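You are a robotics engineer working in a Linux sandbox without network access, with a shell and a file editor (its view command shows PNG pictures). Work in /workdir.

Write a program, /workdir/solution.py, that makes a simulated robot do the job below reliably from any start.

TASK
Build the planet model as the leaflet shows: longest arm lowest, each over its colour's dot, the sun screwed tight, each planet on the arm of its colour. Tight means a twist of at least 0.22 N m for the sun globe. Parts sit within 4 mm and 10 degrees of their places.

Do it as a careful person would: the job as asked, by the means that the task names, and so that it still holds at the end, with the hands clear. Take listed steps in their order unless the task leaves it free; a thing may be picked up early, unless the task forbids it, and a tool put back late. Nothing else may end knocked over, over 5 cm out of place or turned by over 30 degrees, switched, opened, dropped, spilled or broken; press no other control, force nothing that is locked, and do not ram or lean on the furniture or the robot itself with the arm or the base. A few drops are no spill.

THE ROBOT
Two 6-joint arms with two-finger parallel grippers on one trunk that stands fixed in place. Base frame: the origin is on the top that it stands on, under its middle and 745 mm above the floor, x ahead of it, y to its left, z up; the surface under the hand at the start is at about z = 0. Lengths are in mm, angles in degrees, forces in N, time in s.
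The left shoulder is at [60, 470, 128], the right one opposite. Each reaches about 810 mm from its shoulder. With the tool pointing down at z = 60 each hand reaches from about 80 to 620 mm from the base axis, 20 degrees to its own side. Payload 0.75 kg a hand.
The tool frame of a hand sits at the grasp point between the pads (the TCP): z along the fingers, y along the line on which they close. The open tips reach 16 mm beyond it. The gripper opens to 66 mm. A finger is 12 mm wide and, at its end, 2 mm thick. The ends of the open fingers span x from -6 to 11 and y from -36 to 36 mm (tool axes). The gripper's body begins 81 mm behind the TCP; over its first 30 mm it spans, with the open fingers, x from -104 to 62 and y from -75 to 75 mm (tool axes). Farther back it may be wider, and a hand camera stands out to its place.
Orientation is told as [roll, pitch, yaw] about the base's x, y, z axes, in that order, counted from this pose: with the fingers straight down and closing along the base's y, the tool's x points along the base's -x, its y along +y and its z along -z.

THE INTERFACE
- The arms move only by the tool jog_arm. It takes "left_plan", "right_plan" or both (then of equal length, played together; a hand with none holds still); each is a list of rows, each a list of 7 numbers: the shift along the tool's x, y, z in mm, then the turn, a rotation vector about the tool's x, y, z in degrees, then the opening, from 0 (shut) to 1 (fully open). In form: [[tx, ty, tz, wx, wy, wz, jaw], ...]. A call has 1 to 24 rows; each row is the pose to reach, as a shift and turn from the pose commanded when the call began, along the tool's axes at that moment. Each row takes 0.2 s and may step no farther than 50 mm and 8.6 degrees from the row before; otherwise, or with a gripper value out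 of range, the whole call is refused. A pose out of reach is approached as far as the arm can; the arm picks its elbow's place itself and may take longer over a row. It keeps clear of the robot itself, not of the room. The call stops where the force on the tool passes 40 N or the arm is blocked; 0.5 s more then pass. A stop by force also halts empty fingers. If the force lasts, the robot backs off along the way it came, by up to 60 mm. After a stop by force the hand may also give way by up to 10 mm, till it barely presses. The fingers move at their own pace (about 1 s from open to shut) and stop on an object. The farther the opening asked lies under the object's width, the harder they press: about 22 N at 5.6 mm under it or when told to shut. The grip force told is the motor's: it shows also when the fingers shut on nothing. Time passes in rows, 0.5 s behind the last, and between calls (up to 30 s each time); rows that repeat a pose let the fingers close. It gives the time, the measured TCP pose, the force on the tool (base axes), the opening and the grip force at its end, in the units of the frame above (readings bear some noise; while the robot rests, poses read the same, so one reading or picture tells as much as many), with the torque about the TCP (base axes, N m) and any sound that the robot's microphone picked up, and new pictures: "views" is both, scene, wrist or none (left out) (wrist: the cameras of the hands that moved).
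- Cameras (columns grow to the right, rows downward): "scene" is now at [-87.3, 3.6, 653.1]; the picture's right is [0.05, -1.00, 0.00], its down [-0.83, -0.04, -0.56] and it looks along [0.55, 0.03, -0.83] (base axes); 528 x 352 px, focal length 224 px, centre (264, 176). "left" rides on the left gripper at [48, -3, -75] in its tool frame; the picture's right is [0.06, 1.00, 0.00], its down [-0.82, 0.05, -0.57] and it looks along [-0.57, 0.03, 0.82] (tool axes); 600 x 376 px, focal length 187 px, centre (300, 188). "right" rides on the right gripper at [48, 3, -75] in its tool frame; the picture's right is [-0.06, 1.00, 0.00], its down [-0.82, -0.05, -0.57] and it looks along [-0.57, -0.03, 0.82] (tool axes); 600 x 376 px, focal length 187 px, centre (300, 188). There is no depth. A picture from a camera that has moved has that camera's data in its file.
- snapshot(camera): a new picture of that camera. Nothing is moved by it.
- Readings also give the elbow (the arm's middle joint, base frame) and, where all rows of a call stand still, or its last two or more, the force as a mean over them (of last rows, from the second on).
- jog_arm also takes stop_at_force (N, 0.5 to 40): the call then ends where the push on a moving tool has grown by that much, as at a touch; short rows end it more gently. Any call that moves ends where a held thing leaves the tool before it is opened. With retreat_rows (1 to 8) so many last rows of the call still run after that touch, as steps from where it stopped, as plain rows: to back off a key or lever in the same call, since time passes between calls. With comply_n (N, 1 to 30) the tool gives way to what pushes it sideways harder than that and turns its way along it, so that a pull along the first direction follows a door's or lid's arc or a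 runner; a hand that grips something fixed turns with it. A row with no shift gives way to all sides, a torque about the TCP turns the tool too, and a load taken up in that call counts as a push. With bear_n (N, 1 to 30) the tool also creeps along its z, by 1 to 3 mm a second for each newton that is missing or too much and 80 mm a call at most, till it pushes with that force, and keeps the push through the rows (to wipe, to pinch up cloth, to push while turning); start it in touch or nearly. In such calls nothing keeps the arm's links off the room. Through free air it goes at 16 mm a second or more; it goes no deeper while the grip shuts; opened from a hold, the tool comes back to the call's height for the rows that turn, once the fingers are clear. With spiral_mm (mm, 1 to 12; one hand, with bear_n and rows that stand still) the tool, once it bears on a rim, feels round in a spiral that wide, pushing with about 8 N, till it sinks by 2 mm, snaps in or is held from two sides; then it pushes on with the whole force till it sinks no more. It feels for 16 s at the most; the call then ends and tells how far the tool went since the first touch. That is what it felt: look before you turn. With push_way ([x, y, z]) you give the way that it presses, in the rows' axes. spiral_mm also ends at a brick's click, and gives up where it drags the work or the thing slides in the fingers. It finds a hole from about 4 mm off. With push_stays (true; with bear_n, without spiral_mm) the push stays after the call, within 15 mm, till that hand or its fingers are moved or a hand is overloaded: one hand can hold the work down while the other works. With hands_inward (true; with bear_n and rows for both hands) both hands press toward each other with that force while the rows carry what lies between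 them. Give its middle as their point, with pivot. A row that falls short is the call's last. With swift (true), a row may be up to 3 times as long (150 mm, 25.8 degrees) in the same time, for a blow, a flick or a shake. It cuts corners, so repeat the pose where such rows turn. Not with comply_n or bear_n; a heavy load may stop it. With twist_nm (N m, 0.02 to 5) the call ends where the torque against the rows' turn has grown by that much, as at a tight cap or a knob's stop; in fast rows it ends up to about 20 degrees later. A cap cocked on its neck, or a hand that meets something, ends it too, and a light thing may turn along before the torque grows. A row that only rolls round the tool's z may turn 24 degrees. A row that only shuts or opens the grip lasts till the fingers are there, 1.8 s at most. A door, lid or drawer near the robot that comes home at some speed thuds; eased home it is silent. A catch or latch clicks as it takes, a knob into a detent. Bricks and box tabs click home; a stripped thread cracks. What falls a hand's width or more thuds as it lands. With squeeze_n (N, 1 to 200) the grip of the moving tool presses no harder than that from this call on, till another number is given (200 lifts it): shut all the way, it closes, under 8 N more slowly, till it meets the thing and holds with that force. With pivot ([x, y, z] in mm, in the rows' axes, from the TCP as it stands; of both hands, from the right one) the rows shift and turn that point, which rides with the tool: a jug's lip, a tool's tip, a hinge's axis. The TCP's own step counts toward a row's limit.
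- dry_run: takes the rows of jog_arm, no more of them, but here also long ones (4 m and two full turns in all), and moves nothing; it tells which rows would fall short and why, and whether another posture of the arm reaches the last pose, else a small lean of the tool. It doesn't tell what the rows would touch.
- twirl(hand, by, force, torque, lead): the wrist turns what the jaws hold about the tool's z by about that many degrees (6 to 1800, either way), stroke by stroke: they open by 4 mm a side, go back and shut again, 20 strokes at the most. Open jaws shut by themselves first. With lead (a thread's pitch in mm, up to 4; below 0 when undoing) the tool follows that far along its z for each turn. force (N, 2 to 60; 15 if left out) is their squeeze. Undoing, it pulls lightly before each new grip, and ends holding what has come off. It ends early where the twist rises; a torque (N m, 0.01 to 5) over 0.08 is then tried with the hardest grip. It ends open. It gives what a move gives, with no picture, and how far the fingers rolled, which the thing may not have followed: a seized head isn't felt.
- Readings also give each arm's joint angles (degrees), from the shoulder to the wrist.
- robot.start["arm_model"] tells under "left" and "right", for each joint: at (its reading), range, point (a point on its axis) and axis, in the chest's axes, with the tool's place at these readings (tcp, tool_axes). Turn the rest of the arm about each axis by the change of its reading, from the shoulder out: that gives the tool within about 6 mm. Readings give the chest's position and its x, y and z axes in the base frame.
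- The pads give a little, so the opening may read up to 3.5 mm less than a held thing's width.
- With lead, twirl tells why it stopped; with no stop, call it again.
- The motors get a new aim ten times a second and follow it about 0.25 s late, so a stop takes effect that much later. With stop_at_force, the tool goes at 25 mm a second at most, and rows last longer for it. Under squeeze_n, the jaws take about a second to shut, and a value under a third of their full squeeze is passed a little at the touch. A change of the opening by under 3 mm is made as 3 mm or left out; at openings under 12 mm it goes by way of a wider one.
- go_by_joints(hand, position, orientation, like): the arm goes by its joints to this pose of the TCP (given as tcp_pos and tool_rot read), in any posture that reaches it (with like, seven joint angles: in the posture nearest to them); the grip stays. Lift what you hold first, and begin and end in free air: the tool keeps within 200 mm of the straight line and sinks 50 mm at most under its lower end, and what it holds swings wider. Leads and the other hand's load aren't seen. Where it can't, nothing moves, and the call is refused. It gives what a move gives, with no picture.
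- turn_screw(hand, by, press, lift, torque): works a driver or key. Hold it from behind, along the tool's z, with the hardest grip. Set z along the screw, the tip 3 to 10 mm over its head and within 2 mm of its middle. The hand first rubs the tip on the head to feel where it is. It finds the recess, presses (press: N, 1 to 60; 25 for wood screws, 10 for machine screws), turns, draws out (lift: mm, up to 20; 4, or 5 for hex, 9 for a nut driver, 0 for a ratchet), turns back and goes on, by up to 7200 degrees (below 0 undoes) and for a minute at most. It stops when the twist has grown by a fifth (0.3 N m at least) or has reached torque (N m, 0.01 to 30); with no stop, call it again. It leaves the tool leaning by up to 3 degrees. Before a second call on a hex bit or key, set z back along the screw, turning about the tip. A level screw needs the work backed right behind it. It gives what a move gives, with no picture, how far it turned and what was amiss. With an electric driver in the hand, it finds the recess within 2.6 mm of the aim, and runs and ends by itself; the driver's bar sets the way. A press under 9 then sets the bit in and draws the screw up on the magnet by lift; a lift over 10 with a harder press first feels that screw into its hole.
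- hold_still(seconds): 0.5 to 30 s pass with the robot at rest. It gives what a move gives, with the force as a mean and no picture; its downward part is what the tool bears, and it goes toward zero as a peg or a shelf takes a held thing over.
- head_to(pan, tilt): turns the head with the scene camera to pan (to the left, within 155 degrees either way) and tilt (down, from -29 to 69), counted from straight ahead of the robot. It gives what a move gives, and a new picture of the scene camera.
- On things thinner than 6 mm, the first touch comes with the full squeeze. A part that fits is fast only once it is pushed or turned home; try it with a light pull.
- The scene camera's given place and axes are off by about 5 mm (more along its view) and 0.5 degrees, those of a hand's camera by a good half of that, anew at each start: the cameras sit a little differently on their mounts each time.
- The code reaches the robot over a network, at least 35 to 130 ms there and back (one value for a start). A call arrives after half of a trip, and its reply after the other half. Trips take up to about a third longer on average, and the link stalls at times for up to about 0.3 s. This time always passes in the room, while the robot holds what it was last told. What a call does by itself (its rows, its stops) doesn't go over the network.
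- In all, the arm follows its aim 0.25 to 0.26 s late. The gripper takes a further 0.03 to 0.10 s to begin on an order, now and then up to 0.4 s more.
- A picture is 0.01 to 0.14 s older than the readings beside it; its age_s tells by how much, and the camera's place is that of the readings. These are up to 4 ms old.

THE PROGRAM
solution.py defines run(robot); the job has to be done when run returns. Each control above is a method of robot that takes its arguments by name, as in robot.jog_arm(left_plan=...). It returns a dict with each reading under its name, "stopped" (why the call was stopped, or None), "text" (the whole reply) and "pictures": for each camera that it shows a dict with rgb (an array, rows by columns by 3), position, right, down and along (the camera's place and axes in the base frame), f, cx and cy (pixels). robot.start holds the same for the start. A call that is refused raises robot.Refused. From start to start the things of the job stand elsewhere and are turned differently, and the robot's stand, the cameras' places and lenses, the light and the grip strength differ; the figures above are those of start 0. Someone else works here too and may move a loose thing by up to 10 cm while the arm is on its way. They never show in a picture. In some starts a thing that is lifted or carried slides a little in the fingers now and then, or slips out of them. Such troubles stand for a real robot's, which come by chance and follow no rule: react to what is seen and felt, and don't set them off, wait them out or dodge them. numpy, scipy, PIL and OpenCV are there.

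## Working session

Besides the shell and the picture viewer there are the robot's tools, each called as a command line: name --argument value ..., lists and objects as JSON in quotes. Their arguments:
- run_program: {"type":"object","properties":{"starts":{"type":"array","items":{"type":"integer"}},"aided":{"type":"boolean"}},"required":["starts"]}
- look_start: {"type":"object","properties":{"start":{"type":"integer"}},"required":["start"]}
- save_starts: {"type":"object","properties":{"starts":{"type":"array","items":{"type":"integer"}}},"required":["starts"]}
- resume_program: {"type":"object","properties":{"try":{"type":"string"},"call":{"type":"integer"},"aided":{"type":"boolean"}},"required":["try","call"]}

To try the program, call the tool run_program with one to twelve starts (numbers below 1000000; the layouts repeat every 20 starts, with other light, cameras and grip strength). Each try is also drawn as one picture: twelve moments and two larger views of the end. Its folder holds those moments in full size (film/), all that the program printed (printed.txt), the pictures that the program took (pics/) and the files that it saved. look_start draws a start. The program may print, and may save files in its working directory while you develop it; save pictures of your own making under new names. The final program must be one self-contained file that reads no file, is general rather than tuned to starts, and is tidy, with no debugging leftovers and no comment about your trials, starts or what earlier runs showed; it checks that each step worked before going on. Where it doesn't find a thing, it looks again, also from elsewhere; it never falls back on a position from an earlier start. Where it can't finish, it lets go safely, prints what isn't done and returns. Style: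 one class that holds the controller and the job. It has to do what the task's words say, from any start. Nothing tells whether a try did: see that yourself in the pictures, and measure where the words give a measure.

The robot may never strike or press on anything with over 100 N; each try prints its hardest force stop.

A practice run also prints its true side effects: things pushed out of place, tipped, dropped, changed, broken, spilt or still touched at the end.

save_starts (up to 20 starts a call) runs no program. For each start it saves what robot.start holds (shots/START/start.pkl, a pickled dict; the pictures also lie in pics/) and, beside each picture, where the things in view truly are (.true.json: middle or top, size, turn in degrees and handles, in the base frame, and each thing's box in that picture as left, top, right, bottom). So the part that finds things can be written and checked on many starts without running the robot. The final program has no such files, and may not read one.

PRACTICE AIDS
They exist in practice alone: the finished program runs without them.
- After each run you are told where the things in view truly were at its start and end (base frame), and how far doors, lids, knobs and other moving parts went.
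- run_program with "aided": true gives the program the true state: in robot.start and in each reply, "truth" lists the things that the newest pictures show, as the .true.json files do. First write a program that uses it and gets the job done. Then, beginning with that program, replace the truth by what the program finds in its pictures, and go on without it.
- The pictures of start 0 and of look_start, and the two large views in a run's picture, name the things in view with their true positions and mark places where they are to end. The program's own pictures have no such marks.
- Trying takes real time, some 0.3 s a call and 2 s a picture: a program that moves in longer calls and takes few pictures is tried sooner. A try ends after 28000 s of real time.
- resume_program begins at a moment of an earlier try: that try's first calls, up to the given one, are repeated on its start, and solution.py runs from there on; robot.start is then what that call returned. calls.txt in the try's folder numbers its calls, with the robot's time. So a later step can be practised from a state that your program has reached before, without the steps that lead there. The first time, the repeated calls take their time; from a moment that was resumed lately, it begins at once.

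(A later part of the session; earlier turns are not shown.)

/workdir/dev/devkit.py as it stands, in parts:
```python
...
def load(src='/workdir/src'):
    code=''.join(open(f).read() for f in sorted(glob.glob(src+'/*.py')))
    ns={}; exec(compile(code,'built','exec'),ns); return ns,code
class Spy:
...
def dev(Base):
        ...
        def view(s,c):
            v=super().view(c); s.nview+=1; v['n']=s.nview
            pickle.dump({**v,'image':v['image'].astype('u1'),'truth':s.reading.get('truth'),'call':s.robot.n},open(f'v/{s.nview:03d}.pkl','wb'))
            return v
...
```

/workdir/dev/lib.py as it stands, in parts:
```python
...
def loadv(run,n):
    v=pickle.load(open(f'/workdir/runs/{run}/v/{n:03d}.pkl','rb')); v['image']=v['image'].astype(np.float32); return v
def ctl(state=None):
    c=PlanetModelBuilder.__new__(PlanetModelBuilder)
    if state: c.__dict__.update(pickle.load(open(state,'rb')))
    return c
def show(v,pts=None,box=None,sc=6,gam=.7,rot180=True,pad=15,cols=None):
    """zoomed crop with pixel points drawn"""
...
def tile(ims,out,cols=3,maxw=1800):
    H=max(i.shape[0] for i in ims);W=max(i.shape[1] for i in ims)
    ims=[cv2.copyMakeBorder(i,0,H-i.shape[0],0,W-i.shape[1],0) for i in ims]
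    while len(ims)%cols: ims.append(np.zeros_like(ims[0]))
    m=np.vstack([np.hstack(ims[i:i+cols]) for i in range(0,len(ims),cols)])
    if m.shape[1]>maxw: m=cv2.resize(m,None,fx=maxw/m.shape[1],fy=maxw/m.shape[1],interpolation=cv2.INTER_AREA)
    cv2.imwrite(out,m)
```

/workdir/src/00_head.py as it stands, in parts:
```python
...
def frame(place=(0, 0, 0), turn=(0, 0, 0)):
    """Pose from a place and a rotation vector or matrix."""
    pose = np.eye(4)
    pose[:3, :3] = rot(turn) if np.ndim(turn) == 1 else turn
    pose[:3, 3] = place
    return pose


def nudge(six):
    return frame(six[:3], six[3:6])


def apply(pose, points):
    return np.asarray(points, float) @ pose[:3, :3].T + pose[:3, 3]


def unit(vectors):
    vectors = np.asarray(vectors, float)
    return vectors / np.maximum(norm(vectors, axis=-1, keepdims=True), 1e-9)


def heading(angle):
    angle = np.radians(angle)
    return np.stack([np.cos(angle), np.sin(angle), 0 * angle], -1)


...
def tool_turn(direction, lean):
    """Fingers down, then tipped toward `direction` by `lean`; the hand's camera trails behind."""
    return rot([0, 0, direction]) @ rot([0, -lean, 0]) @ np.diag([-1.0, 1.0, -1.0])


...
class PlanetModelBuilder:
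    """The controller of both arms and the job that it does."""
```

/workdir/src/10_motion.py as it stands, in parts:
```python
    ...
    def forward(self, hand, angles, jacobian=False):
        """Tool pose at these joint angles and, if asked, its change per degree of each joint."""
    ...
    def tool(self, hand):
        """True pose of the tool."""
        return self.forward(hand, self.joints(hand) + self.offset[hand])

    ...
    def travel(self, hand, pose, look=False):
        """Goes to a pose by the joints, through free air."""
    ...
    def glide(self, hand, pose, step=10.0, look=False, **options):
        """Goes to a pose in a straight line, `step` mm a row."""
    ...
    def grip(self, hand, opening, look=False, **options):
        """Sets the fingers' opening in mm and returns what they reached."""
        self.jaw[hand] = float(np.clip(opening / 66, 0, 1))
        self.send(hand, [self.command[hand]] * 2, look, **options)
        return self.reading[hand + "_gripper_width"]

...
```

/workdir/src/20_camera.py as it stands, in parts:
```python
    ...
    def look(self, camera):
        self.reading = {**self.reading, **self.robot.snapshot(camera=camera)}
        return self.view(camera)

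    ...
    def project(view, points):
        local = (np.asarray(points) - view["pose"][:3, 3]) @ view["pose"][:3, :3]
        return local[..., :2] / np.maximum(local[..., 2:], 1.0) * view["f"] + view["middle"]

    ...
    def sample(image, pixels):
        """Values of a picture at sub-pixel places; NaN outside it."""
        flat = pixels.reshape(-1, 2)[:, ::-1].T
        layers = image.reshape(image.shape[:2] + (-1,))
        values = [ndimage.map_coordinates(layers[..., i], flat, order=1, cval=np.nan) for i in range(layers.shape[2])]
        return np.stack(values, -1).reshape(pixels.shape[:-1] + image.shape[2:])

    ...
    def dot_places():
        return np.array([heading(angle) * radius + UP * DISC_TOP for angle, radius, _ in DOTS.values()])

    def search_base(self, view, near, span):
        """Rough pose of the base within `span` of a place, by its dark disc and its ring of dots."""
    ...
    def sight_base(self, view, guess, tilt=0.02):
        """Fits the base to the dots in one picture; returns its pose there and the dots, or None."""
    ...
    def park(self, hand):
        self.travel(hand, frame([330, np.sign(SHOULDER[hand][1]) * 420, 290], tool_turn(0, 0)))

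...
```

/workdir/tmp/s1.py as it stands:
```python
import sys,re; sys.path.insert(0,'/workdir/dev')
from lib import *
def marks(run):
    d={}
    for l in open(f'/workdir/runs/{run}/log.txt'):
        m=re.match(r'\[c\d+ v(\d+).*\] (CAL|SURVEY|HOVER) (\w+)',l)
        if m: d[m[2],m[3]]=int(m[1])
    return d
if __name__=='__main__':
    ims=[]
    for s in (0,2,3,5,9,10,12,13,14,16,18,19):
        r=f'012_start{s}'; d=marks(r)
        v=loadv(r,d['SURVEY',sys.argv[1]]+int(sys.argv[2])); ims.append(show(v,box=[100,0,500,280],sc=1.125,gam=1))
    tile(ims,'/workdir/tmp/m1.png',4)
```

View /workdir/tmp/m2.png

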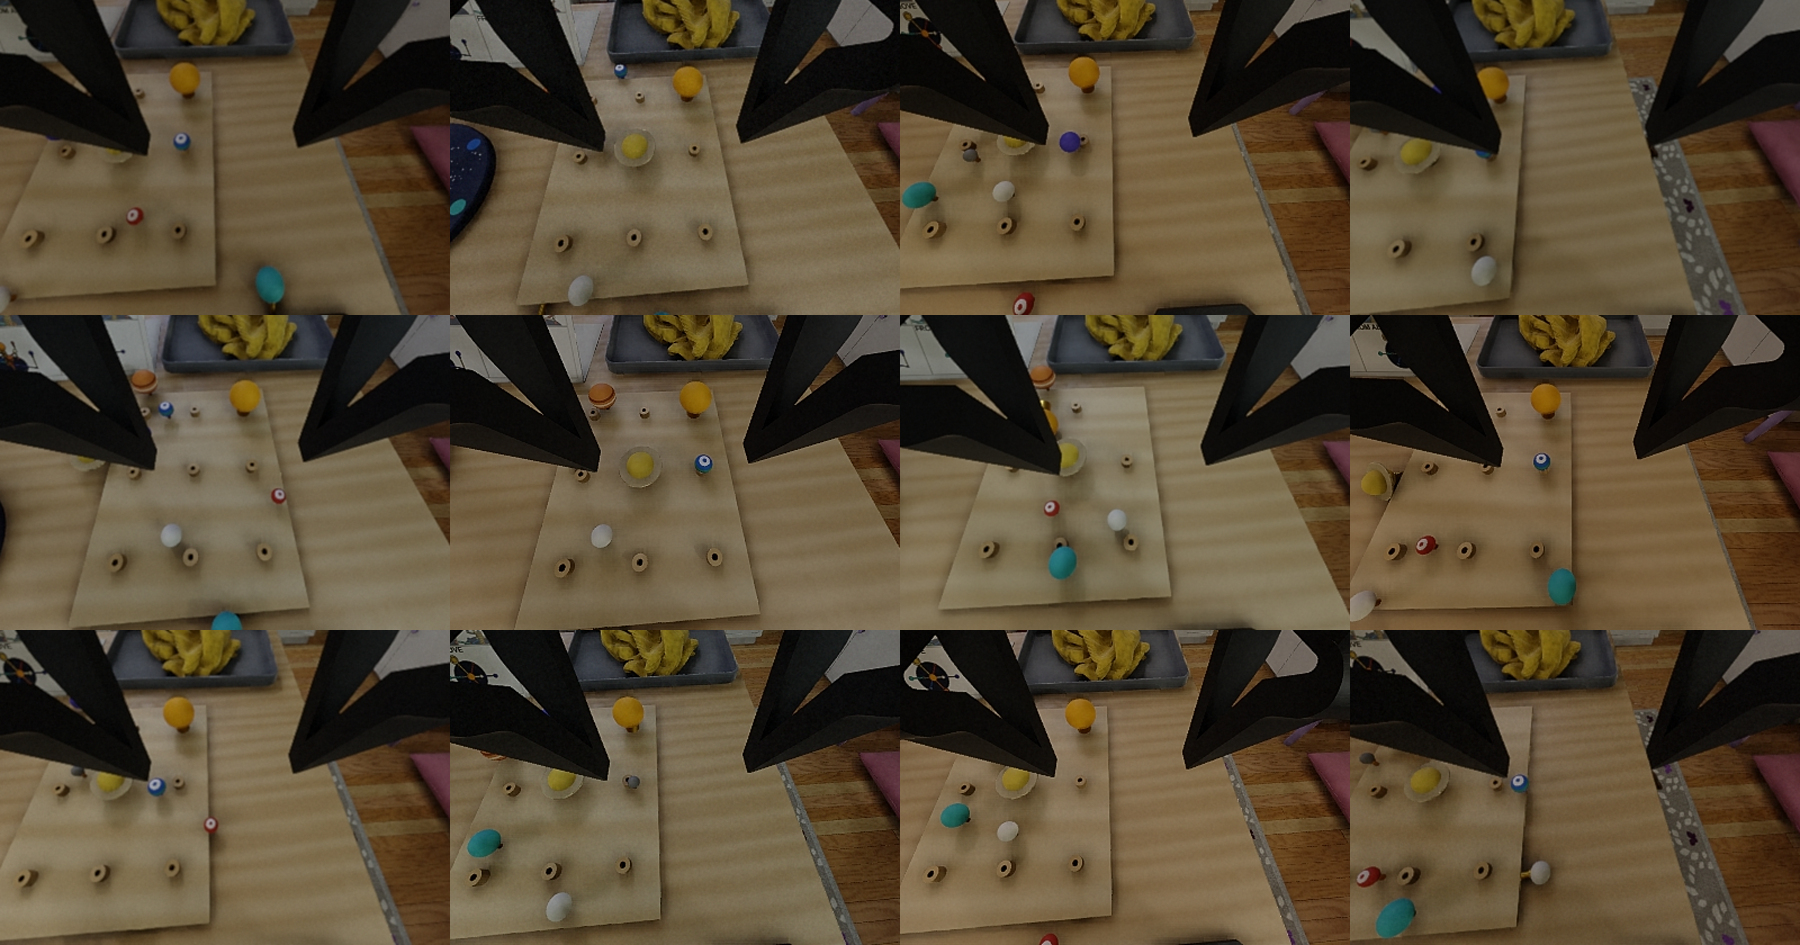

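View /workdir/tmp/m1.png

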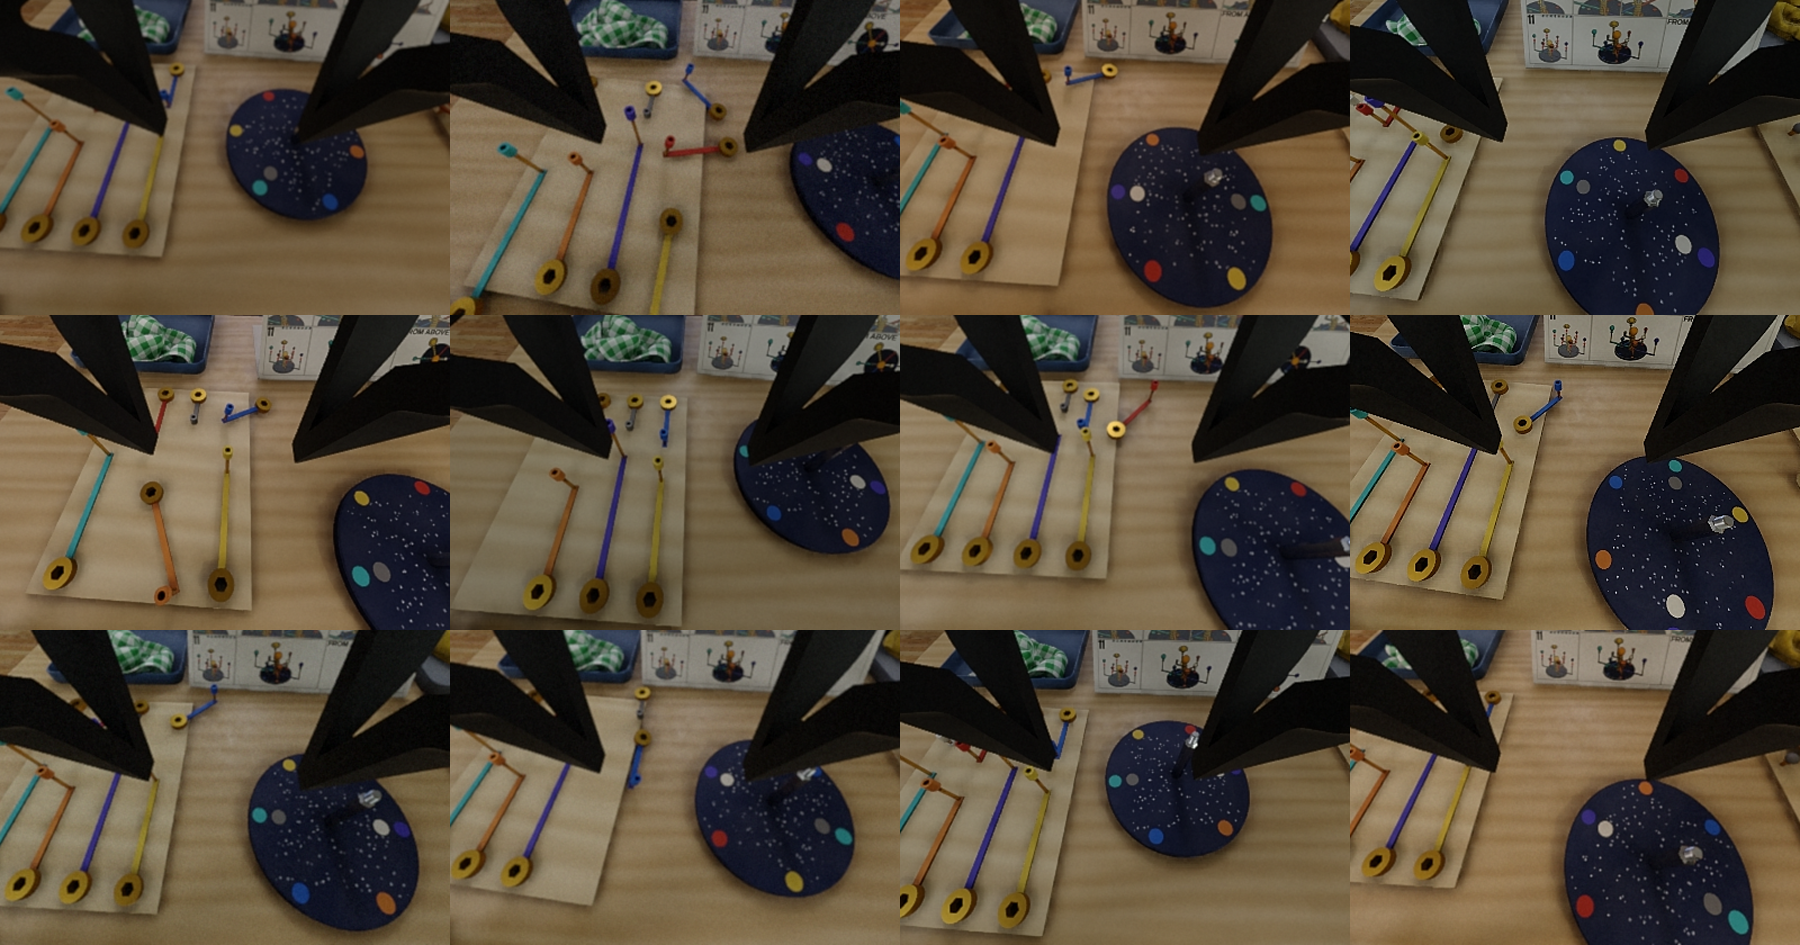

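```bash
cd /workdir && cat > tmp/s2.py <<'E'
import sys,re; sys.path.insert(0,'/workdir/tmp')
from s1 import *
c=ctl(); ims=[]
for s,k in ((0,0),(2,0),(12,0),(13,0),(14,0),(18,0),(19,0),(9,0),(9,1)):
    r=f'012_start{s}'; d=marks(r); names=[l.split('hover ')[1].strip() for l in open(f'runs/{r}/log.txt') if '] hover' in l]
    for j in (1,2):
        v=loadv(r,d['HOVER','right']+2*k+j); t=[t for t in v['truth'] if t['name']==names[k]]
        if not t: continue
        p=c.project(v,np.array(t[0]['centre'])).astype(int); ims.append(show(v,box=[p[0]-37,p[1]-37,p[0]+38,p[1]+38],sc=4,gam=.6))
tile(ims,'/workdir/tmp/m1.png',6)
E
python3 tmp/s2.py
```

```text
(no output)
```

View /workdir/tmp/m1.png

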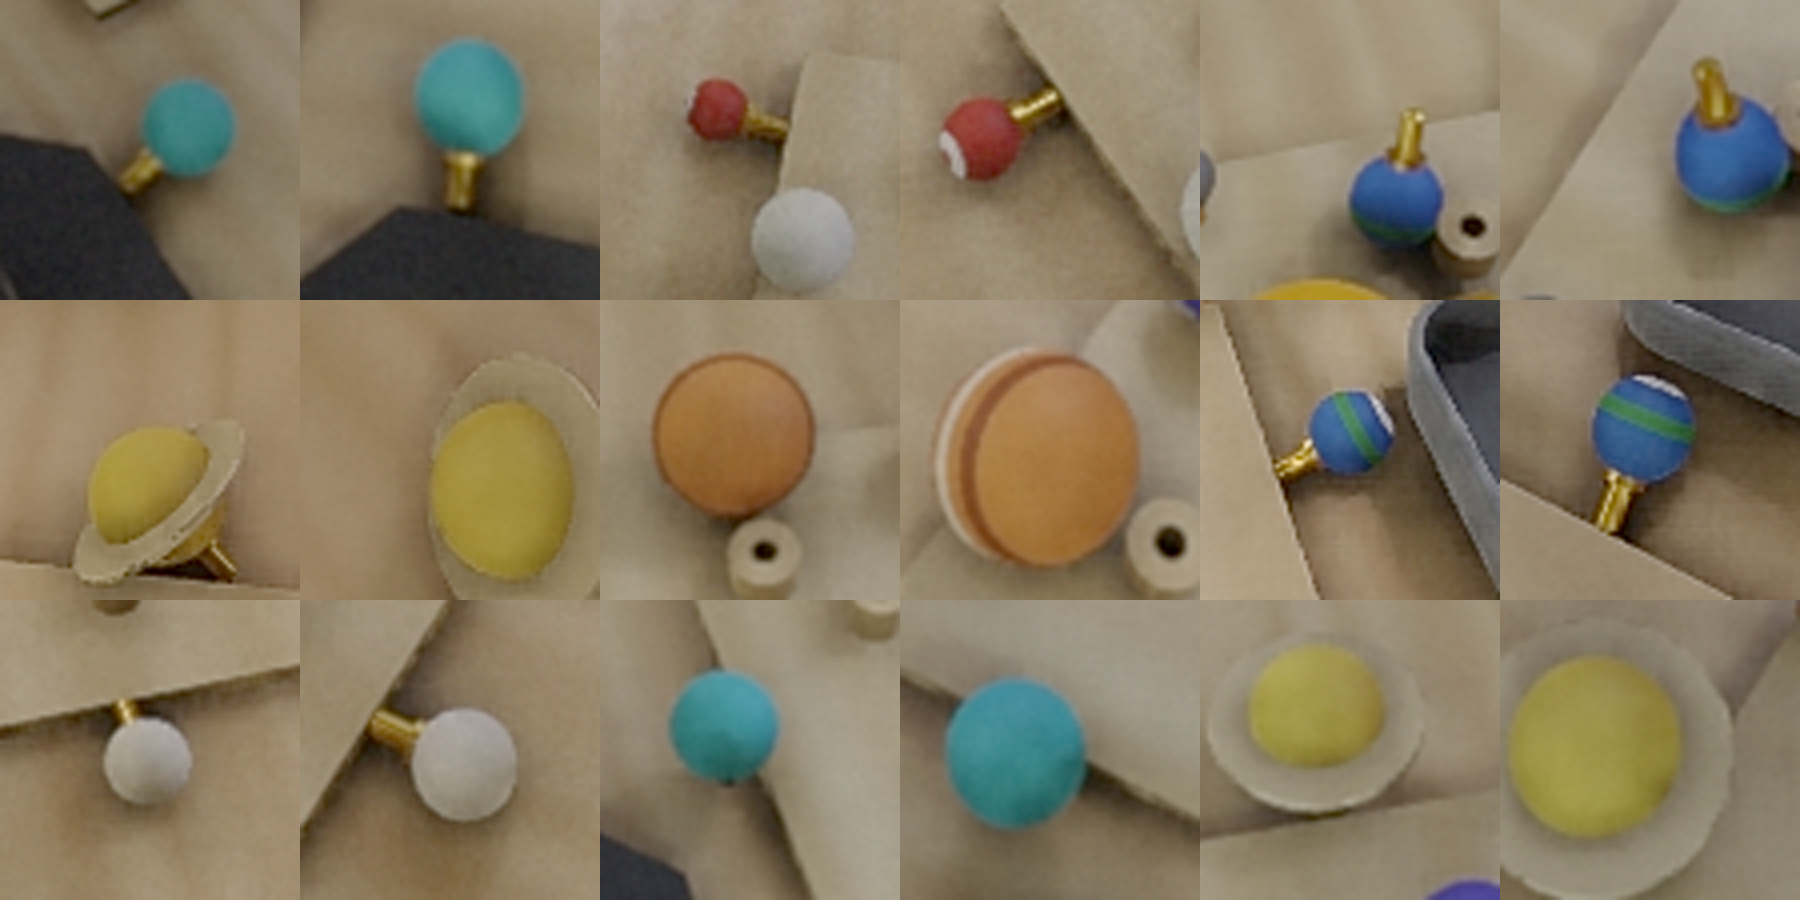

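```bash
cd /workdir && cat > solution.py <<'E'
import sys; sys.path.insert(0,'/workdir/dev')
import devkit; ns,_=devkit.load(); globals().update(ns)
def run(robot):
    c=devkit.dev(PlanetModelBuilder)(robot,'/workdir/runs/006_start1/state_cal.pkl')
    c.travel('right',frame([250,-130,230],tool_turn(90,35)))
    for d,w in ((-90,66),(-180,66),(0,30),(-180,30)):
        c.travel('left',frame([250,80,190],tool_turn(d,0))); c.grip('left',w,look=True); v=c.look('right')
        pickle.dump(c.tool('left'),open(f'left{c.nview}.pkl','wb'))
    c.grip('left',66); c.park('left'); c.park('right')
    h='right'
    for p,d,l in (([440,-395,130],10,0),([380,-395,75],10,30),([440,-460,90],90,20)):
        c.travel(h,frame(np.array(p)+UP*70,tool_turn(d,l))); c.glide(h,frame(p,tool_turn(d,l)),look=True);  c.glide(h,frame(np.array(p)+UP*70,tool_turn(d,l)),30)
    h='left'
    for p,d,l in (([350,190,75],90,35),([330,240,130],0,0)):
        c.travel(h,frame(np.array(p)+UP*100,tool_turn(d,l))); c.glide(h,frame(p,tool_turn(d,l)),look=True);  c.glide(h,frame(np.array(p)+UP*100,tool_turn(d,l)),30)
import pickle
E
```

```text
(no output)
```

resume_program --try "006_start1" --call 22 --aided true

```text
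start 1: the program ran to its end; ended at 162 s after 34 calls; force stops 0; side effects: none; picture: runs/013_start1/film.png
truly, at the start (base frame, mm): planet model base middle [284.0, 14.0, 60.0], turned -110.0 degrees; purple planet arm middle [270.0, 298.0, 55.0], turned -2.0 degrees; neptune globe middle [445.0, -184.0, 19.0], turned -119.0 degrees; teal planet arm middle [266.0, 414.0, 50.0], turned -2.0 degrees; uranus globe middle [195.0, -232.0, 18.0], turned 29.0 degrees; yellow planet arm middle [252.0, 241.0, 44.0], turned -2.0 degrees; saturn globe middle [340.0, -315.0, 33.0], turned 180.0 degrees; orange planet arm middle [248.0, 357.0, 39.0], turned -2.0 degrees; jupiter globe middle [459.0, -245.0, 34.0], turned 70.0 degrees; red planet arm middle [414.0, 352.0, 33.0], turned 178.0 degrees; mars globe middle [238.0, -357.0, 23.0], turned 170.0 degrees; blue planet arm middle [417.0, 236.0, 28.0], turned 178.0 degrees; earth globe middle [386.0, -219.0, 25.0], turned -158.0 degrees; white planet arm middle [429.0, 409.0, 22.0], turned 178.0 degrees; venus globe middle [291.0, -371.0, 25.0], turned -154.0 degrees; grey planet arm middle [432.0, 293.0, 17.0], turned 178.0 degrees
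truly, at the end (base frame, mm): planet model base middle [284.0, 14.0, 60.0], turned -110.0 degrees; purple planet arm middle [270.0, 298.0, 55.0], turned -2.0 degrees; neptune globe middle [445.0, -184.0, 19.0], turned -119.0 degrees; teal planet arm middle [266.0, 414.0, 50.0], turned -2.0 degrees; uranus globe middle [195.0, -232.0, 18.0], turned 29.0 degrees; yellow planet arm middle [252.0, 241.0, 44.0], turned -2.0 degrees; saturn globe middle [340.0, -315.0, 33.0], turned 180.0 degrees; orange planet arm middle [248.0, 357.0, 39.0], turned -2.0 degrees; jupiter globe middle [459.0, -245.0, 34.0], turned 70.0 degrees; red planet arm middle [414.0, 352.0, 33.0], turned 178.0 degrees; mars globe middle [238.0, -357.0, 23.0], turned 170.0 degrees; blue planet arm middle [417.0, 236.0, 28.0], turned 178.0 degrees; earth globe middle [386.0, -219.0, 25.0], turned -158.0 degrees; white planet arm middle [429.0, 409.0, 22.0], turned 178.0 degrees; venus globe middle [291.0, -371.0, 25.0], turned -154.0 degrees; grey planet arm middle [432.0, 293.0, 17.0], turned 178.0 degrees
```

```bash
cd /workdir && cat > tmp/s3.py <<'E'
import sys,re; sys.path.insert(0,'/workdir/dev')
from lib import *
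c=ctl(); ims=[]
for n in (19,21,23,25):
    v=loadv('013_start1',n); T=pickle.load(open(f'runs/013_start1/left{n}.pkl','rb'))
    g=np.arange(-100,101,20.); z=np.r_[16,0,np.arange(-20,-201,-20.)]
    side=n in(21,25)
    G=np.array([[a,0,b] if side else [0,a,b] for a in g for b in z])
    p=c.project(v,T[:3,3]-T[:3,2]*80).astype(int)
    ims.append(show(v,[c.project(v,apply(T,G[G[:,0 if side else 1]!=0])),c.project(v,apply(T,G[G[:,0 if side else 1]==0]))],box=[max(0,p[0]-110),max(0,p[1]-100),p[0]+110,min(376,p[1]+100)],sc=4,gam=.45))
tile(ims,'/workdir/tmp/m1.png',2)
E
python3 tmp/s3.py
```

```text
(no output)
```

View /workdir/tmp/m1.png

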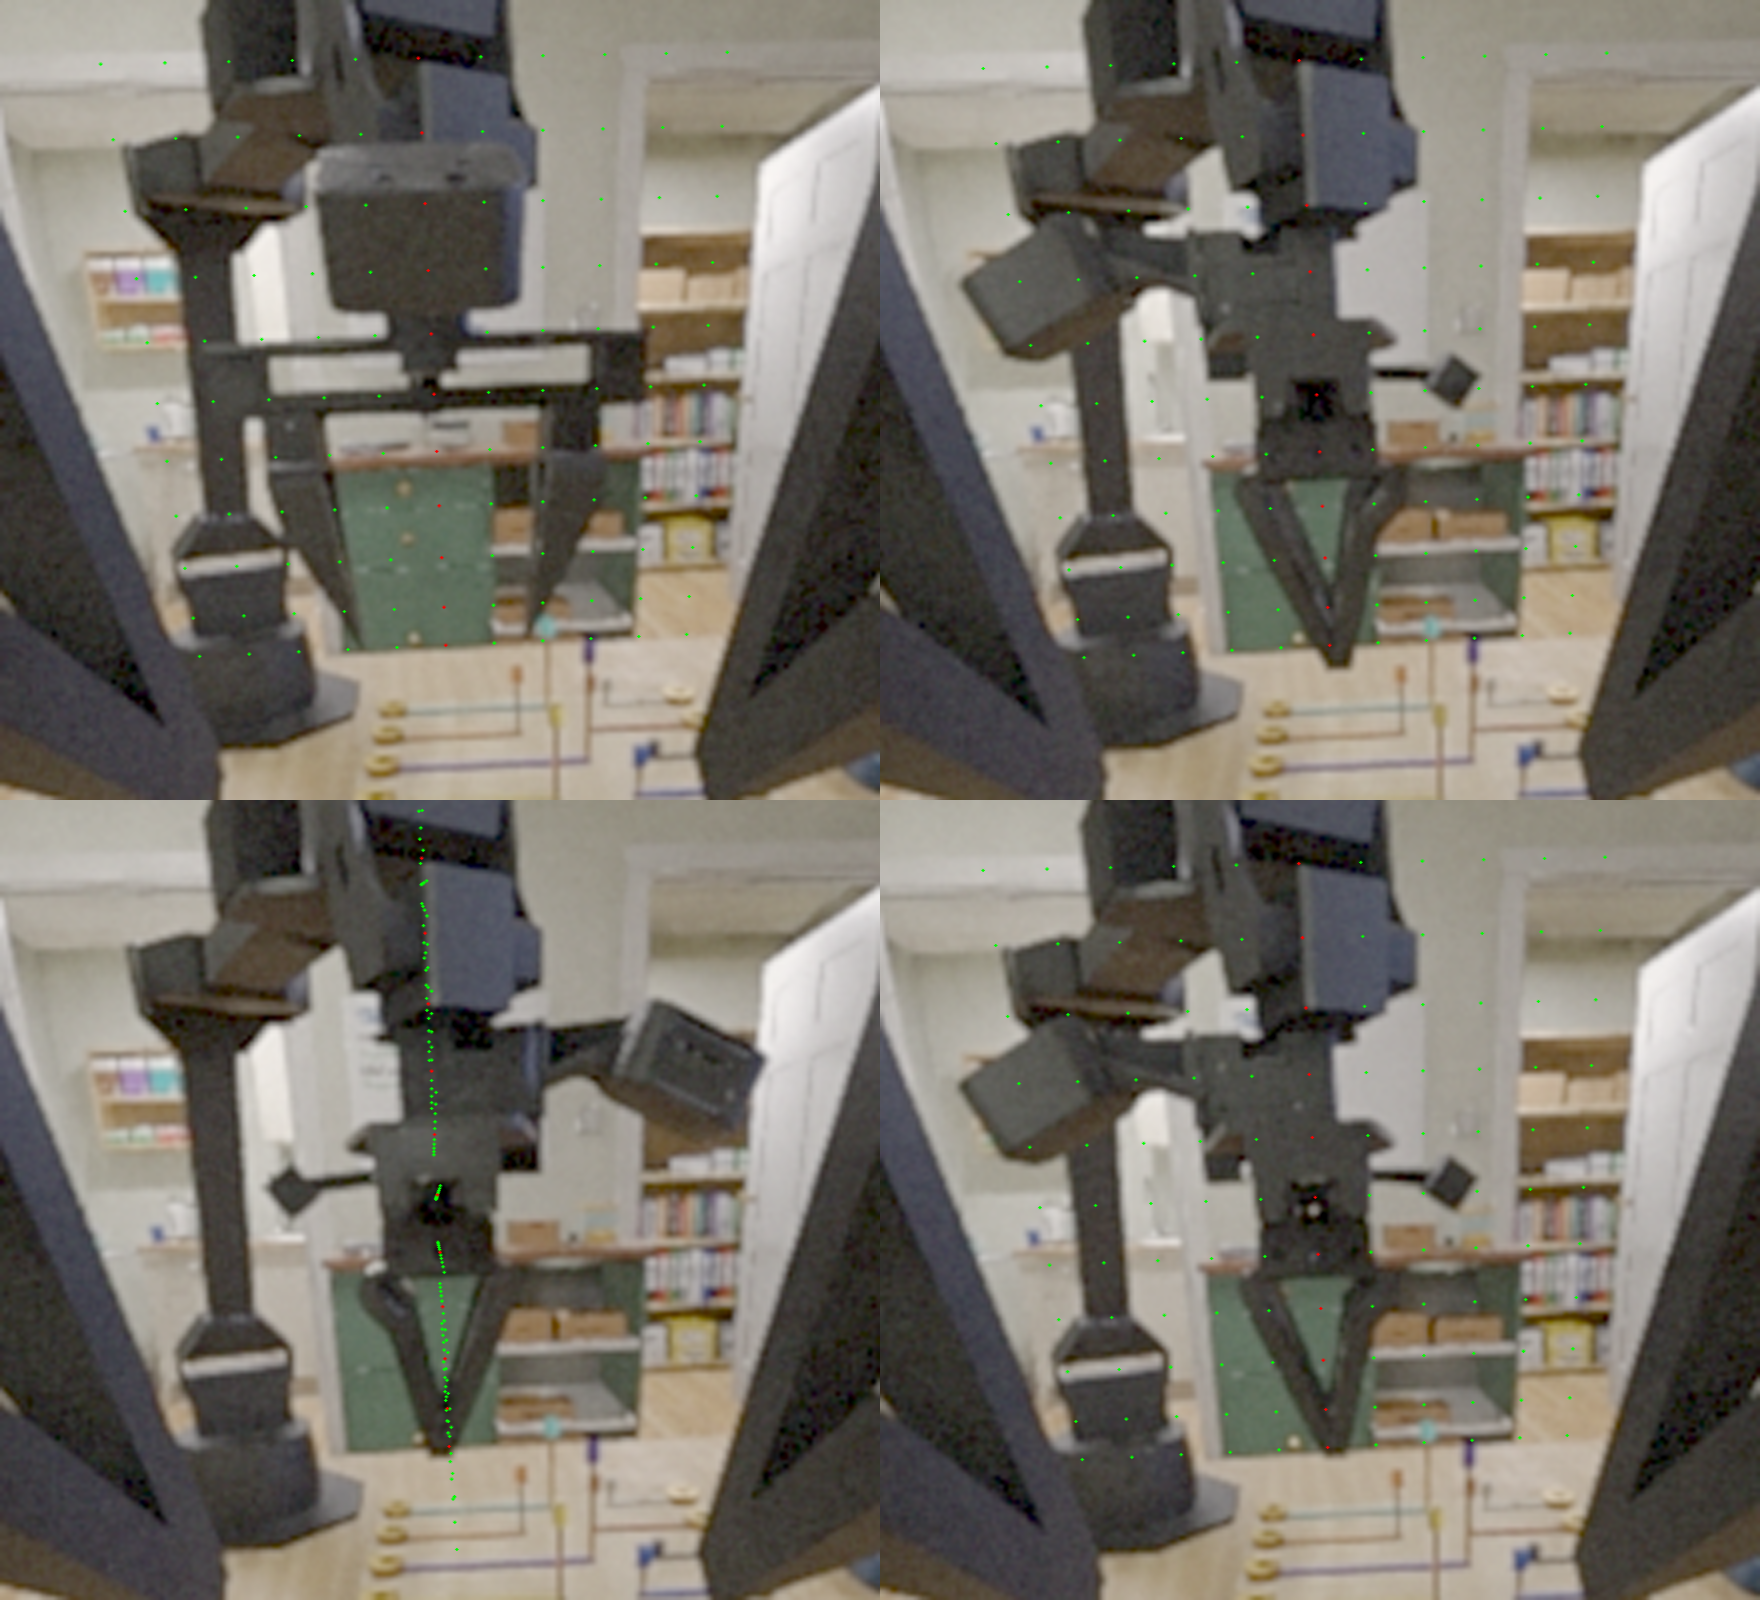

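```bash
cd /workdir && cat > tmp/s4.py <<'E'
import sys,re; sys.path.insert(0,'/workdir/dev')
from lib import *
c=ctl(); ims=[]
for n,b in ((26,[200,20,400,220]),(27,[200,80,400,280]),(28,[200,80,400,280]),(29,[100,60,300,260]),(29,[280,60,480,260]),(30,[200,100,400,300])):
    v=loadv('013_start1',n); ims.append(show(v,box=b,sc=3,gam=.6))
tile(ims,'/workdir/tmp/m1.png',3)
E
python3 tmp/s4.py
```

```text
(no output)
```

View /workdir/tmp/m1.png

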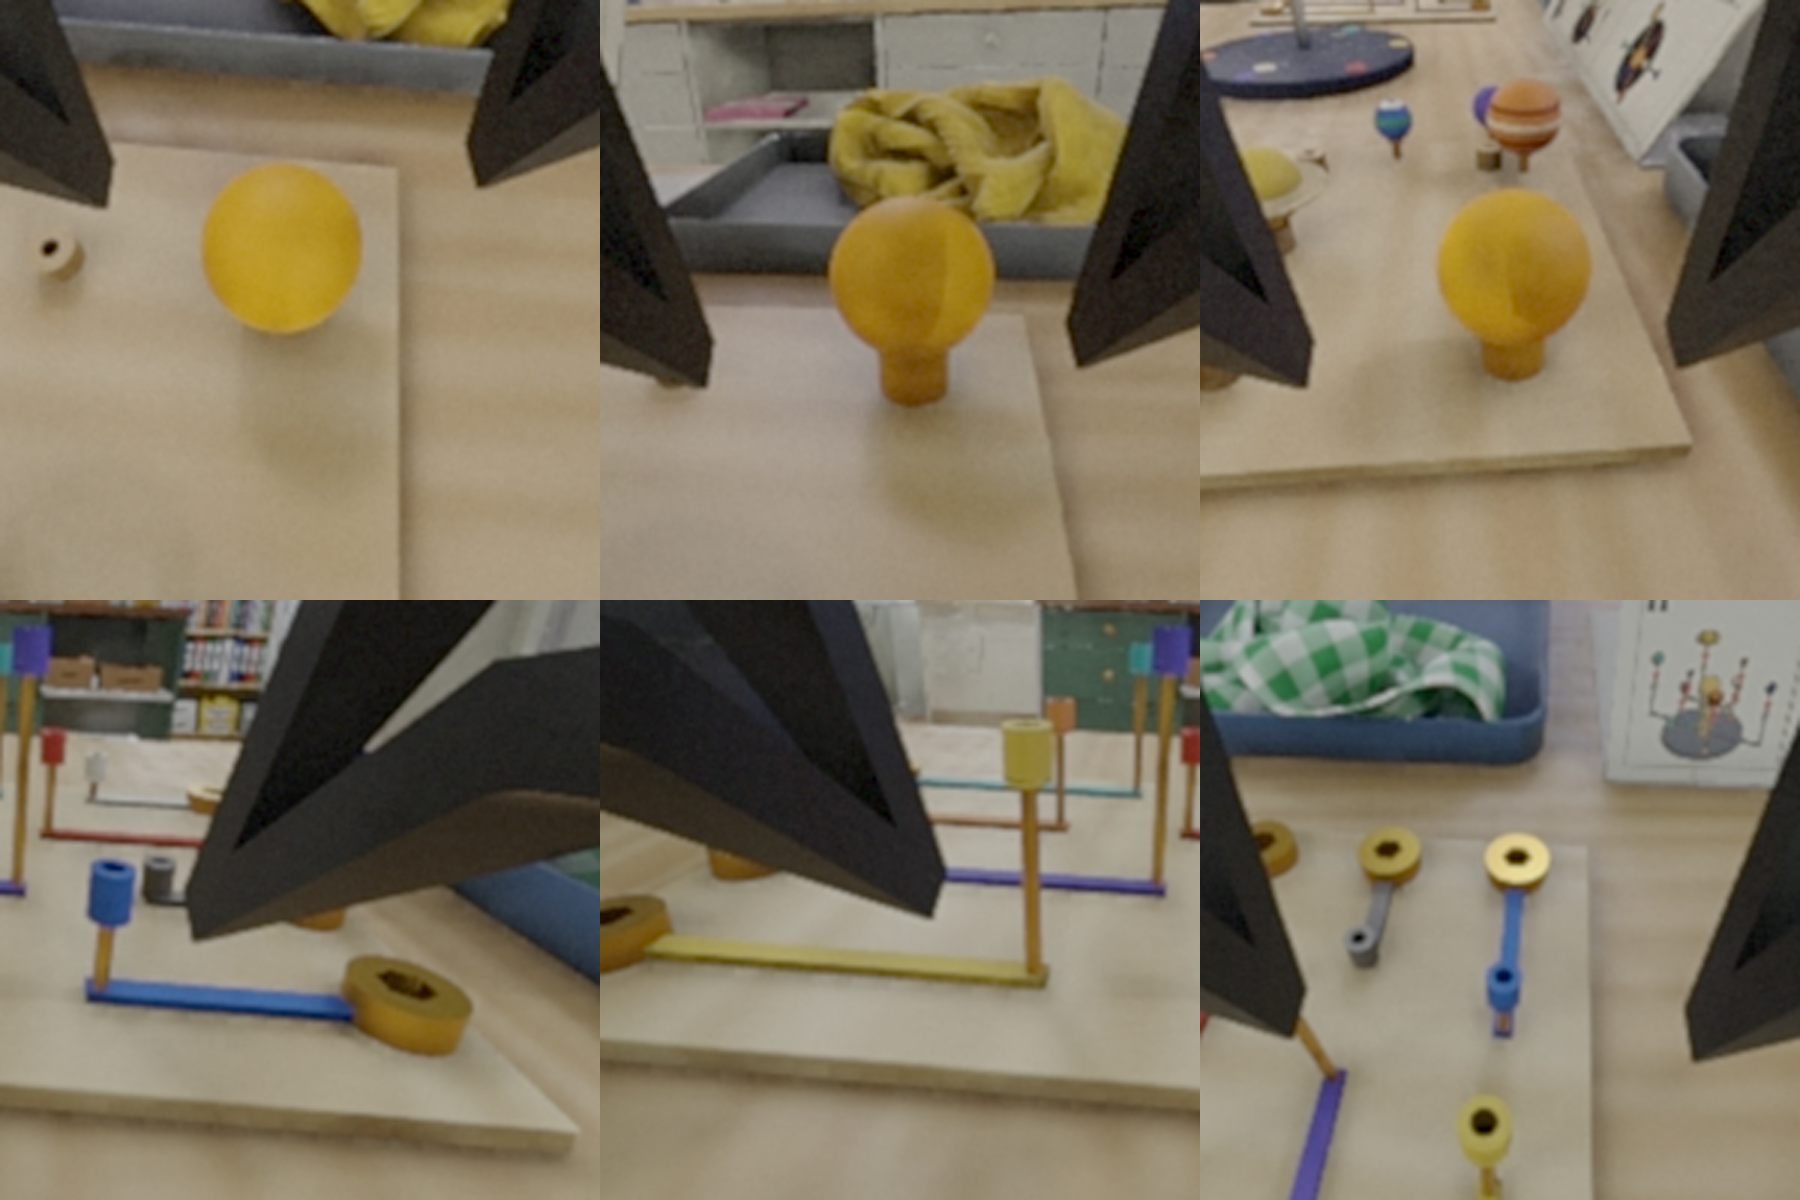

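```bash
cd /workdir && cat > dev/mkdata.py <<'E'
"""survey data with poses from a truth-pinned calibration"""
import sys,re; sys.path.insert(0,'/workdir/dev')
from lib import *
def marks(run):
    d={}
    for l in open(f'/workdir/runs/{run}/log.txt'):
        m=re.match(r'\[c\d+ v(\d+).*\] (CAL|SURVEY|HOVER) (\w+)',l)
        if m: d[m[2],m[3]]=int(m[1])
    return d
import os; os.makedirs('/workdir/data',exist_ok=True)
for s in (0,2,3,5,9,10,12,13,14,16,18,19):
    run=f'012_start{s}'; d=marks(run); st=pickle.load(open(f'/workdir/shots/{s}/start.pkl','rb'))
    class R: start=st
    c=PlanetModelBuilder(R); N=len(glob.glob(f'/workdir/runs/{run}/v/*.pkl')); out={}
    V=[loadv(run,n) for n in range(1,N+1)]
    for h in SHOULDER:
        cal=V[d['CAL',h]:d['SURVEY',h]]; S=[]
        for v in cal:
            T=[t for t in v['truth'] if t['name'].startswith('planet')][0]; B=frame([*T['centre'][:2],0],[0,0,T['yaw']])
            r=c.search_base(v,B[:3,3],130); seen=None if r is None else c.sight_base(v,r)
            if seen and len(seen[1])>=4: S.append((v,B,seen[1],seen[2]))
        q0=np.array(st[h+'_joint angles'])[JOINTS]
        spread=np.r_[1,1,1,5,5,5,3,3,3,.35,.35,.35,30,30,30,.3,.3,.3]
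        def tool(x,q): return frame(x[12:15])@c.forward(h,q+x[:6])
        def m(x):
            o=[x/spread*.1,(tool(x,q0)-c.forward(h,q0))[:3,3]/3*.1]
            for v,B,i,p in S: o.append((c.project({**v,'pose':tool(x,v['angles'])@c.mount[h]@nudge(x[6:12])},apply(B@nudge([x[15],x[16],0,0,0,x[17]]),c.dot_places()[i]))-p).ravel())
            return np.concatenate(o)
        x=least_squares(m,np.zeros(18),loss='soft_l1',f_scale=.3,x_scale=spread).x
        for v in V:
            if v['camera']==h: v['tool']=tool(x,v['angles']); v['pose']=v['tool']@c.mount[h]@nudge(x[6:12]); v['image']=v['image'].astype('u1')
        dots=np.full((len(S),8,3),np.nan)
        for k,(v,B,i,p) in enumerate(S): dots[k,i]=c.sample(cv2.blur(np.float32(v['image']),(3,3)),p)
        hov=[v for v in V[d['HOVER',h]:] if v['camera']==h and not(h=='right' and v['n']>d['CAL','left'])]
        out[h]=dict(cal=cal,survey=V[d['SURVEY',h]:d['HOVER',h]],hover=hov,dots=dots,x=x)
        print(s,h,len(S),np.round(np.nanmedian(dots,0)[6:].ravel()),np.round(np.nanstd(dots[:,6,1])),[len(out[h][k]) for k in('survey','hover')])
    out['truth']=V[0]['truth']
    pickle.dump(out,open(f'/workdir/data/s{s}.pkl','wb'))
E
python3 dev/mkdata.py
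```

```text
0 left 8 [127. 118. 110.  69.  64.  61.] 6.0 [6, 6]
0 right 8 [121. 116. 108.  66.  63.  61.] 7.0 [6, 6]
2 left 8 [136. 130. 124.  77.  74.  72.] 10.0 [6, 0]
2 right 6 [134. 130. 124.  75.  74.  72.] 8.0 [6, 6]
3 left 8 [150. 134. 117.  75.  65.  57.] 8.0 [6, 6]
3 right 8 [149. 140. 125.  73.  66.  59.] 6.0 [6, 6]
5 left 7 [131. 133. 126.  76.  76.  77.] 4.0 [6, 6]
5 right 8 [117. 114. 105.  73.  70.  69.] 5.0 [6, 6]
9 left 8 [140. 133. 123.  78.  73.  72.] 15.0 [6, 6]
9 right 8 [138. 139. 140.  70.  70.  73.] 6.0 [6, 6]
10 left 8 [116. 115. 106.  67.  64.  62.] 6.0 [6, 6]
10 right 8 [141. 136. 129.  68.  64.  62.] 5.0 [6, 6]
12 left 8 [133. 129. 122.  71.  69.  68.] 10.0 [6, 6]
12 right 6 [138. 139. 133.  69.  69.  69.] 4.0 [6, 6]
13 left 8 [139. 134. 121.  67.  63.  58.] 6.0 [6, 6]
13 right 5 [128. 117. 102.  69.  60.  55.] 6.0 [6, 6]
14 left 8 [124. 123. 115.  68.  68.  67.] 5.0 [6, 6]
14 right 8 [126. 124. 118.  75.  73.  72.] 5.0 [6, 6]
16 left 8 [152. 148. 139.  70.  68.  67.] 6.0 [6, 6]
16 right 6 [147. 146. 140.  67.  67.  66.] 4.0 [6, 6]
18 left 8 [131. 128. 121.  76.  73.  73.] 6.0 [6, 6]
18 right 8 [142. 131. 119.  85.  79.  76.] 3.0 [6, 6]
19 left 8 [141. 130. 117.  71.  65.  61.] 6.0 [6, 6]
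19 right 8 [135. 125. 114.  62.  57.  53.] 4.0 [6, 6]
```

```bash
cd /workdir && cat > tmp/fit0.py <<'E'
import sys; sys.path.insert(0,'/workdir/dev')
from lib import *
c=ctl()
def rod(m,x,lo,hi,r,n=24):
    ring=heading(np.arange(n)*360/n)*r*1.004+[x,0,0]; return m,np.vstack([ring+UP*lo,ring+UP*hi]),0
def block(m,x0,x1,w,h): return m,np.array([[x,y,z] for x in(x0,x1) for y in(-w/2,w/2) for z in(0,h)]),0
ARM=dict(purple=(174,95),teal=(158,84),yellow=(142,72),orange=(126,61),red=(110,50),blue=(97,39),white=(84,28),grey=(71,17))
GL=dict(neptune=('purple',13.5),uranus=('teal',14),saturn=('yellow',16.5),jupiter=('orange',19.5),mars=('red',9),earth=('blue',11.5),venus=('white',11))
def arm(n,d):
    L,H=ARM[n]; r=L-14-5.5+d[0]; H=H+d[1]
    return [rod(n,r,H-14+d[2],H,5.5+d[3]),rod('brass',r,3,H-14,2+d[4],12),rod('brass',0,0,11+d[5],14+d[6],36),block(n,10,r+3+d[7],7+d[8],3+d[9])]
def outline(view,solids,pose,step=1.5):
    eye=apply(inv(pose),view['pose'][:3,3]); hulls=[]; out=[]
    for k,(m,corners,radius) in enumerate(solids):
        if radius:
            sight=corners[0]-eye; share=(radius/norm(sight))**2
            corners=corners[0]-sight*share+radius*np.sqrt(1-share)*heading(np.arange(0,360,9.))[:,:2]@np.linalg.svd(sight[None])[2][1:]
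        px=c.project(view,apply(pose,corners)); o=cv2.convexHull(np.float32(px),returnPoints=False).ravel(); o=np.r_[o,o[0]]
        corners,px=corners[o],px[o]; e=np.diff(px,axis=0); run=np.r_[0,np.cumsum(norm(e,axis=1))]; nr=unit(e)[:,::-1]*[1,-1]
        at=np.interp(np.arange(step/2,run[-1],step),run,np.arange(len(run))); i=at.astype(int)
        P=corners[i]+(corners[i+1]-corners[i])*(at-i)[:,None]; p=c.project(view,apply(pose,P)); keep=np.ones(len(P),bool)
        for a,b in hulls: keep&=(p@b.T-(a*b).sum(1)).max(1)>1.2
        hulls.append((px[:-1],nr)); out.append((k,P[keep],nr[i][keep]))
    return out,hulls
def fingers(v):
    im=cv2.blur(v['image'],(3,3)); m=np.uint8(im.max(2)<48); m=cv2.morphologyEx(m,cv2.MORPH_OPEN,np.ones((9,9)))
    return cv2.dilate(m,np.ones((7,7)))
OPP=np.array([[1,.5,.15],[-1,.5,.15],[0,-1,.15]])
def edges(v,p,n,r):
    s=np.arange(-r-1,r+1.01,.5); L=c.sample(v['opp'],p[:,None]+s[:,None]*n[:,None]); g=norm(L[:,2:]-L[:,:-2],axis=2); g=np.nan_to_num(g); s=s[1:-1]
    i=(g*np.exp(-.5*(s/(r*.8))**2))[:,1:-1].argmax(1)+1; k=np.arange(len(p)); a,b,d=g[k,i-1],g[k,i],g[k,i+1]
    ok=(b>=a)&(b>=d)&(b>4)&(np.nan_to_num(c.sample(np.float32(v['fing']),p),nan=1)<.1)
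    return s[i]+.25*(a-d)/(a-2*b+d-1e-6),ok*np.minimum(b/10,1)
def tpose(t):
    n=t['name'].split()[0]; P=frame([*t['centre'][:2],t['foot_top_z'][0]],[0,0,t['yaw']])
    if n in ARM: return n,P@frame([-(ARM[n][0]/2-14),0,0])
    return n,P@frame([0,0,12+GL[n][1]])
def prep(V):
    for v in V: v['image']=np.float32(v['image']); v['opp']=np.float32(v['image']@OPP); v['fing']=fingers(v)
    return V
def joint(V,make,pose,nd,spread,rs=(3,2,1.5,1.5)):
    x=np.zeros(6+nd)
    for r in rs:
        A=[];B=[];W=[]
        for v in V:
            P=pose@nudge(x); S=make(x[6:]); o,_=outline(v,S,P)
            for k,pts,n in o:
                if not len(pts): continue
                p=c.project(v,apply(P,pts)); e,w=edges(v,p,n,r); J=[]
                for j in range(6+nd):
                    y=x.copy(); y[j]+=.05
                    if j<6: J.append(((c.project(v,apply(pose@nudge(y),pts))-p)*n).sum(1)/.05)
                    else:
                        h0=outline(v,[S[k]],P)[1][0][0]; h1=outline(v,[make(y[6:])[k]],P)[1][0][0]
                        J.append(((n@h1.T).max(1)-(n@h0.T).max(1))/.05)
                A.append(np.array(J).T);B.append(e);W.append(w)
        A=np.vstack(A);B=np.concatenate(B);W=np.concatenate(W); d=np.zeros(6+nd)
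        for _ in range(6):
            w=W/(1+((B-A@d)/.5)**2); H=A.T@(A*w[:,None])+np.diag(1/spread**2)*.3; d=np.linalg.solve(H,A.T@(w*B)-x/spread**2*.3)
        x+=d
    return x
if __name__=='__main__':
    res={}; ims=[]
    for s in (0,3,5,9,13,16,19):
        D=pickle.load(open(f'data/s{s}.pkl','rb')); V=prep(D['left']['survey']+D['left']['hover'])
        for t in D['truth']:
            if 'arm' in t['name'] and t['tilt']==0:
                n,P=tpose(t); VV=[v for v in V if norm(v['pose'][:3,3]-P[:3,3])<340 and (apply(inv(v['pose']),P[:3,3])[2]>120)]
                x=joint(VV,lambda d:arm(n,d),P,10,np.r_[3,3,2,.1,.1,1,np.ones(10)*1.5]); res.setdefault(n,[]).append(x)
    for n in res: print(n.ljust(7),np.median(res[n],0).round(1))
    print(np.std(np.vstack([np.array(r)-np.median(r,0) for r in res.values()]),0))
E
time python3 tmp/fit0.py
```

```text
purple  [-1.8  0.2  0.3 -0.1 -0.1 -0.1  1.3 -0.4 -0.3  0.1  0.1 -0.6 -0.3  0.8  0.3 -0.3]
teal    [-1.1  0.3  0.9 -0.  -0.1  0.   1.5 -0.8 -0.1  0.1  0.1 -1.4 -0.4  0.8  0.1 -0.1]
yellow  [-1.2 -0.   0.3 -0.  -0.  -0.1  1.2 -0.5 -0.2  0.3  0.2 -0.6 -0.3  0.3  0.1 -0.1]
orange  [-1.6  0.1  0.2  0.  -0.1 -0.1  1.4 -0.2  0.1  0.2  0.2 -0.4 -0.3  0.7  0.5  0.4]
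red     [-2.1  0.3  0.5 -0.   0.  -0.   1.2 -0.3 -0.1  0.3  0.2 -0.6 -0.3  0.6  0.3 -1.2]
blue    [-2.   0.4  0.6 -0.  -0.  -0.3  1.2 -0.4 -0.1  0.4  0.1 -0.9 -0.2  0.8  0.6  0.1]
white   [-2.2 -0.2  0.7 -0.  -0.  -0.2  1.3 -2.2 -0.5  0.4  0.  -0.9 -0.3  0.9  0.4  0.3]
grey    [-2.3  0.4 -0.5  0.   0.  -0.1  1.6 -0.5  0.3  0.4  0.   0.1 -0.4  0.   1.1  0.2]
[1.02 0.58 1.19 0.06 0.05 0.29 0.5  0.82 0.58 0.21 0.13 0.89 0.24 0.54 0.37 0.96]
real	0m13.444s
user	0m13.424s
sys	0m0.180s
```

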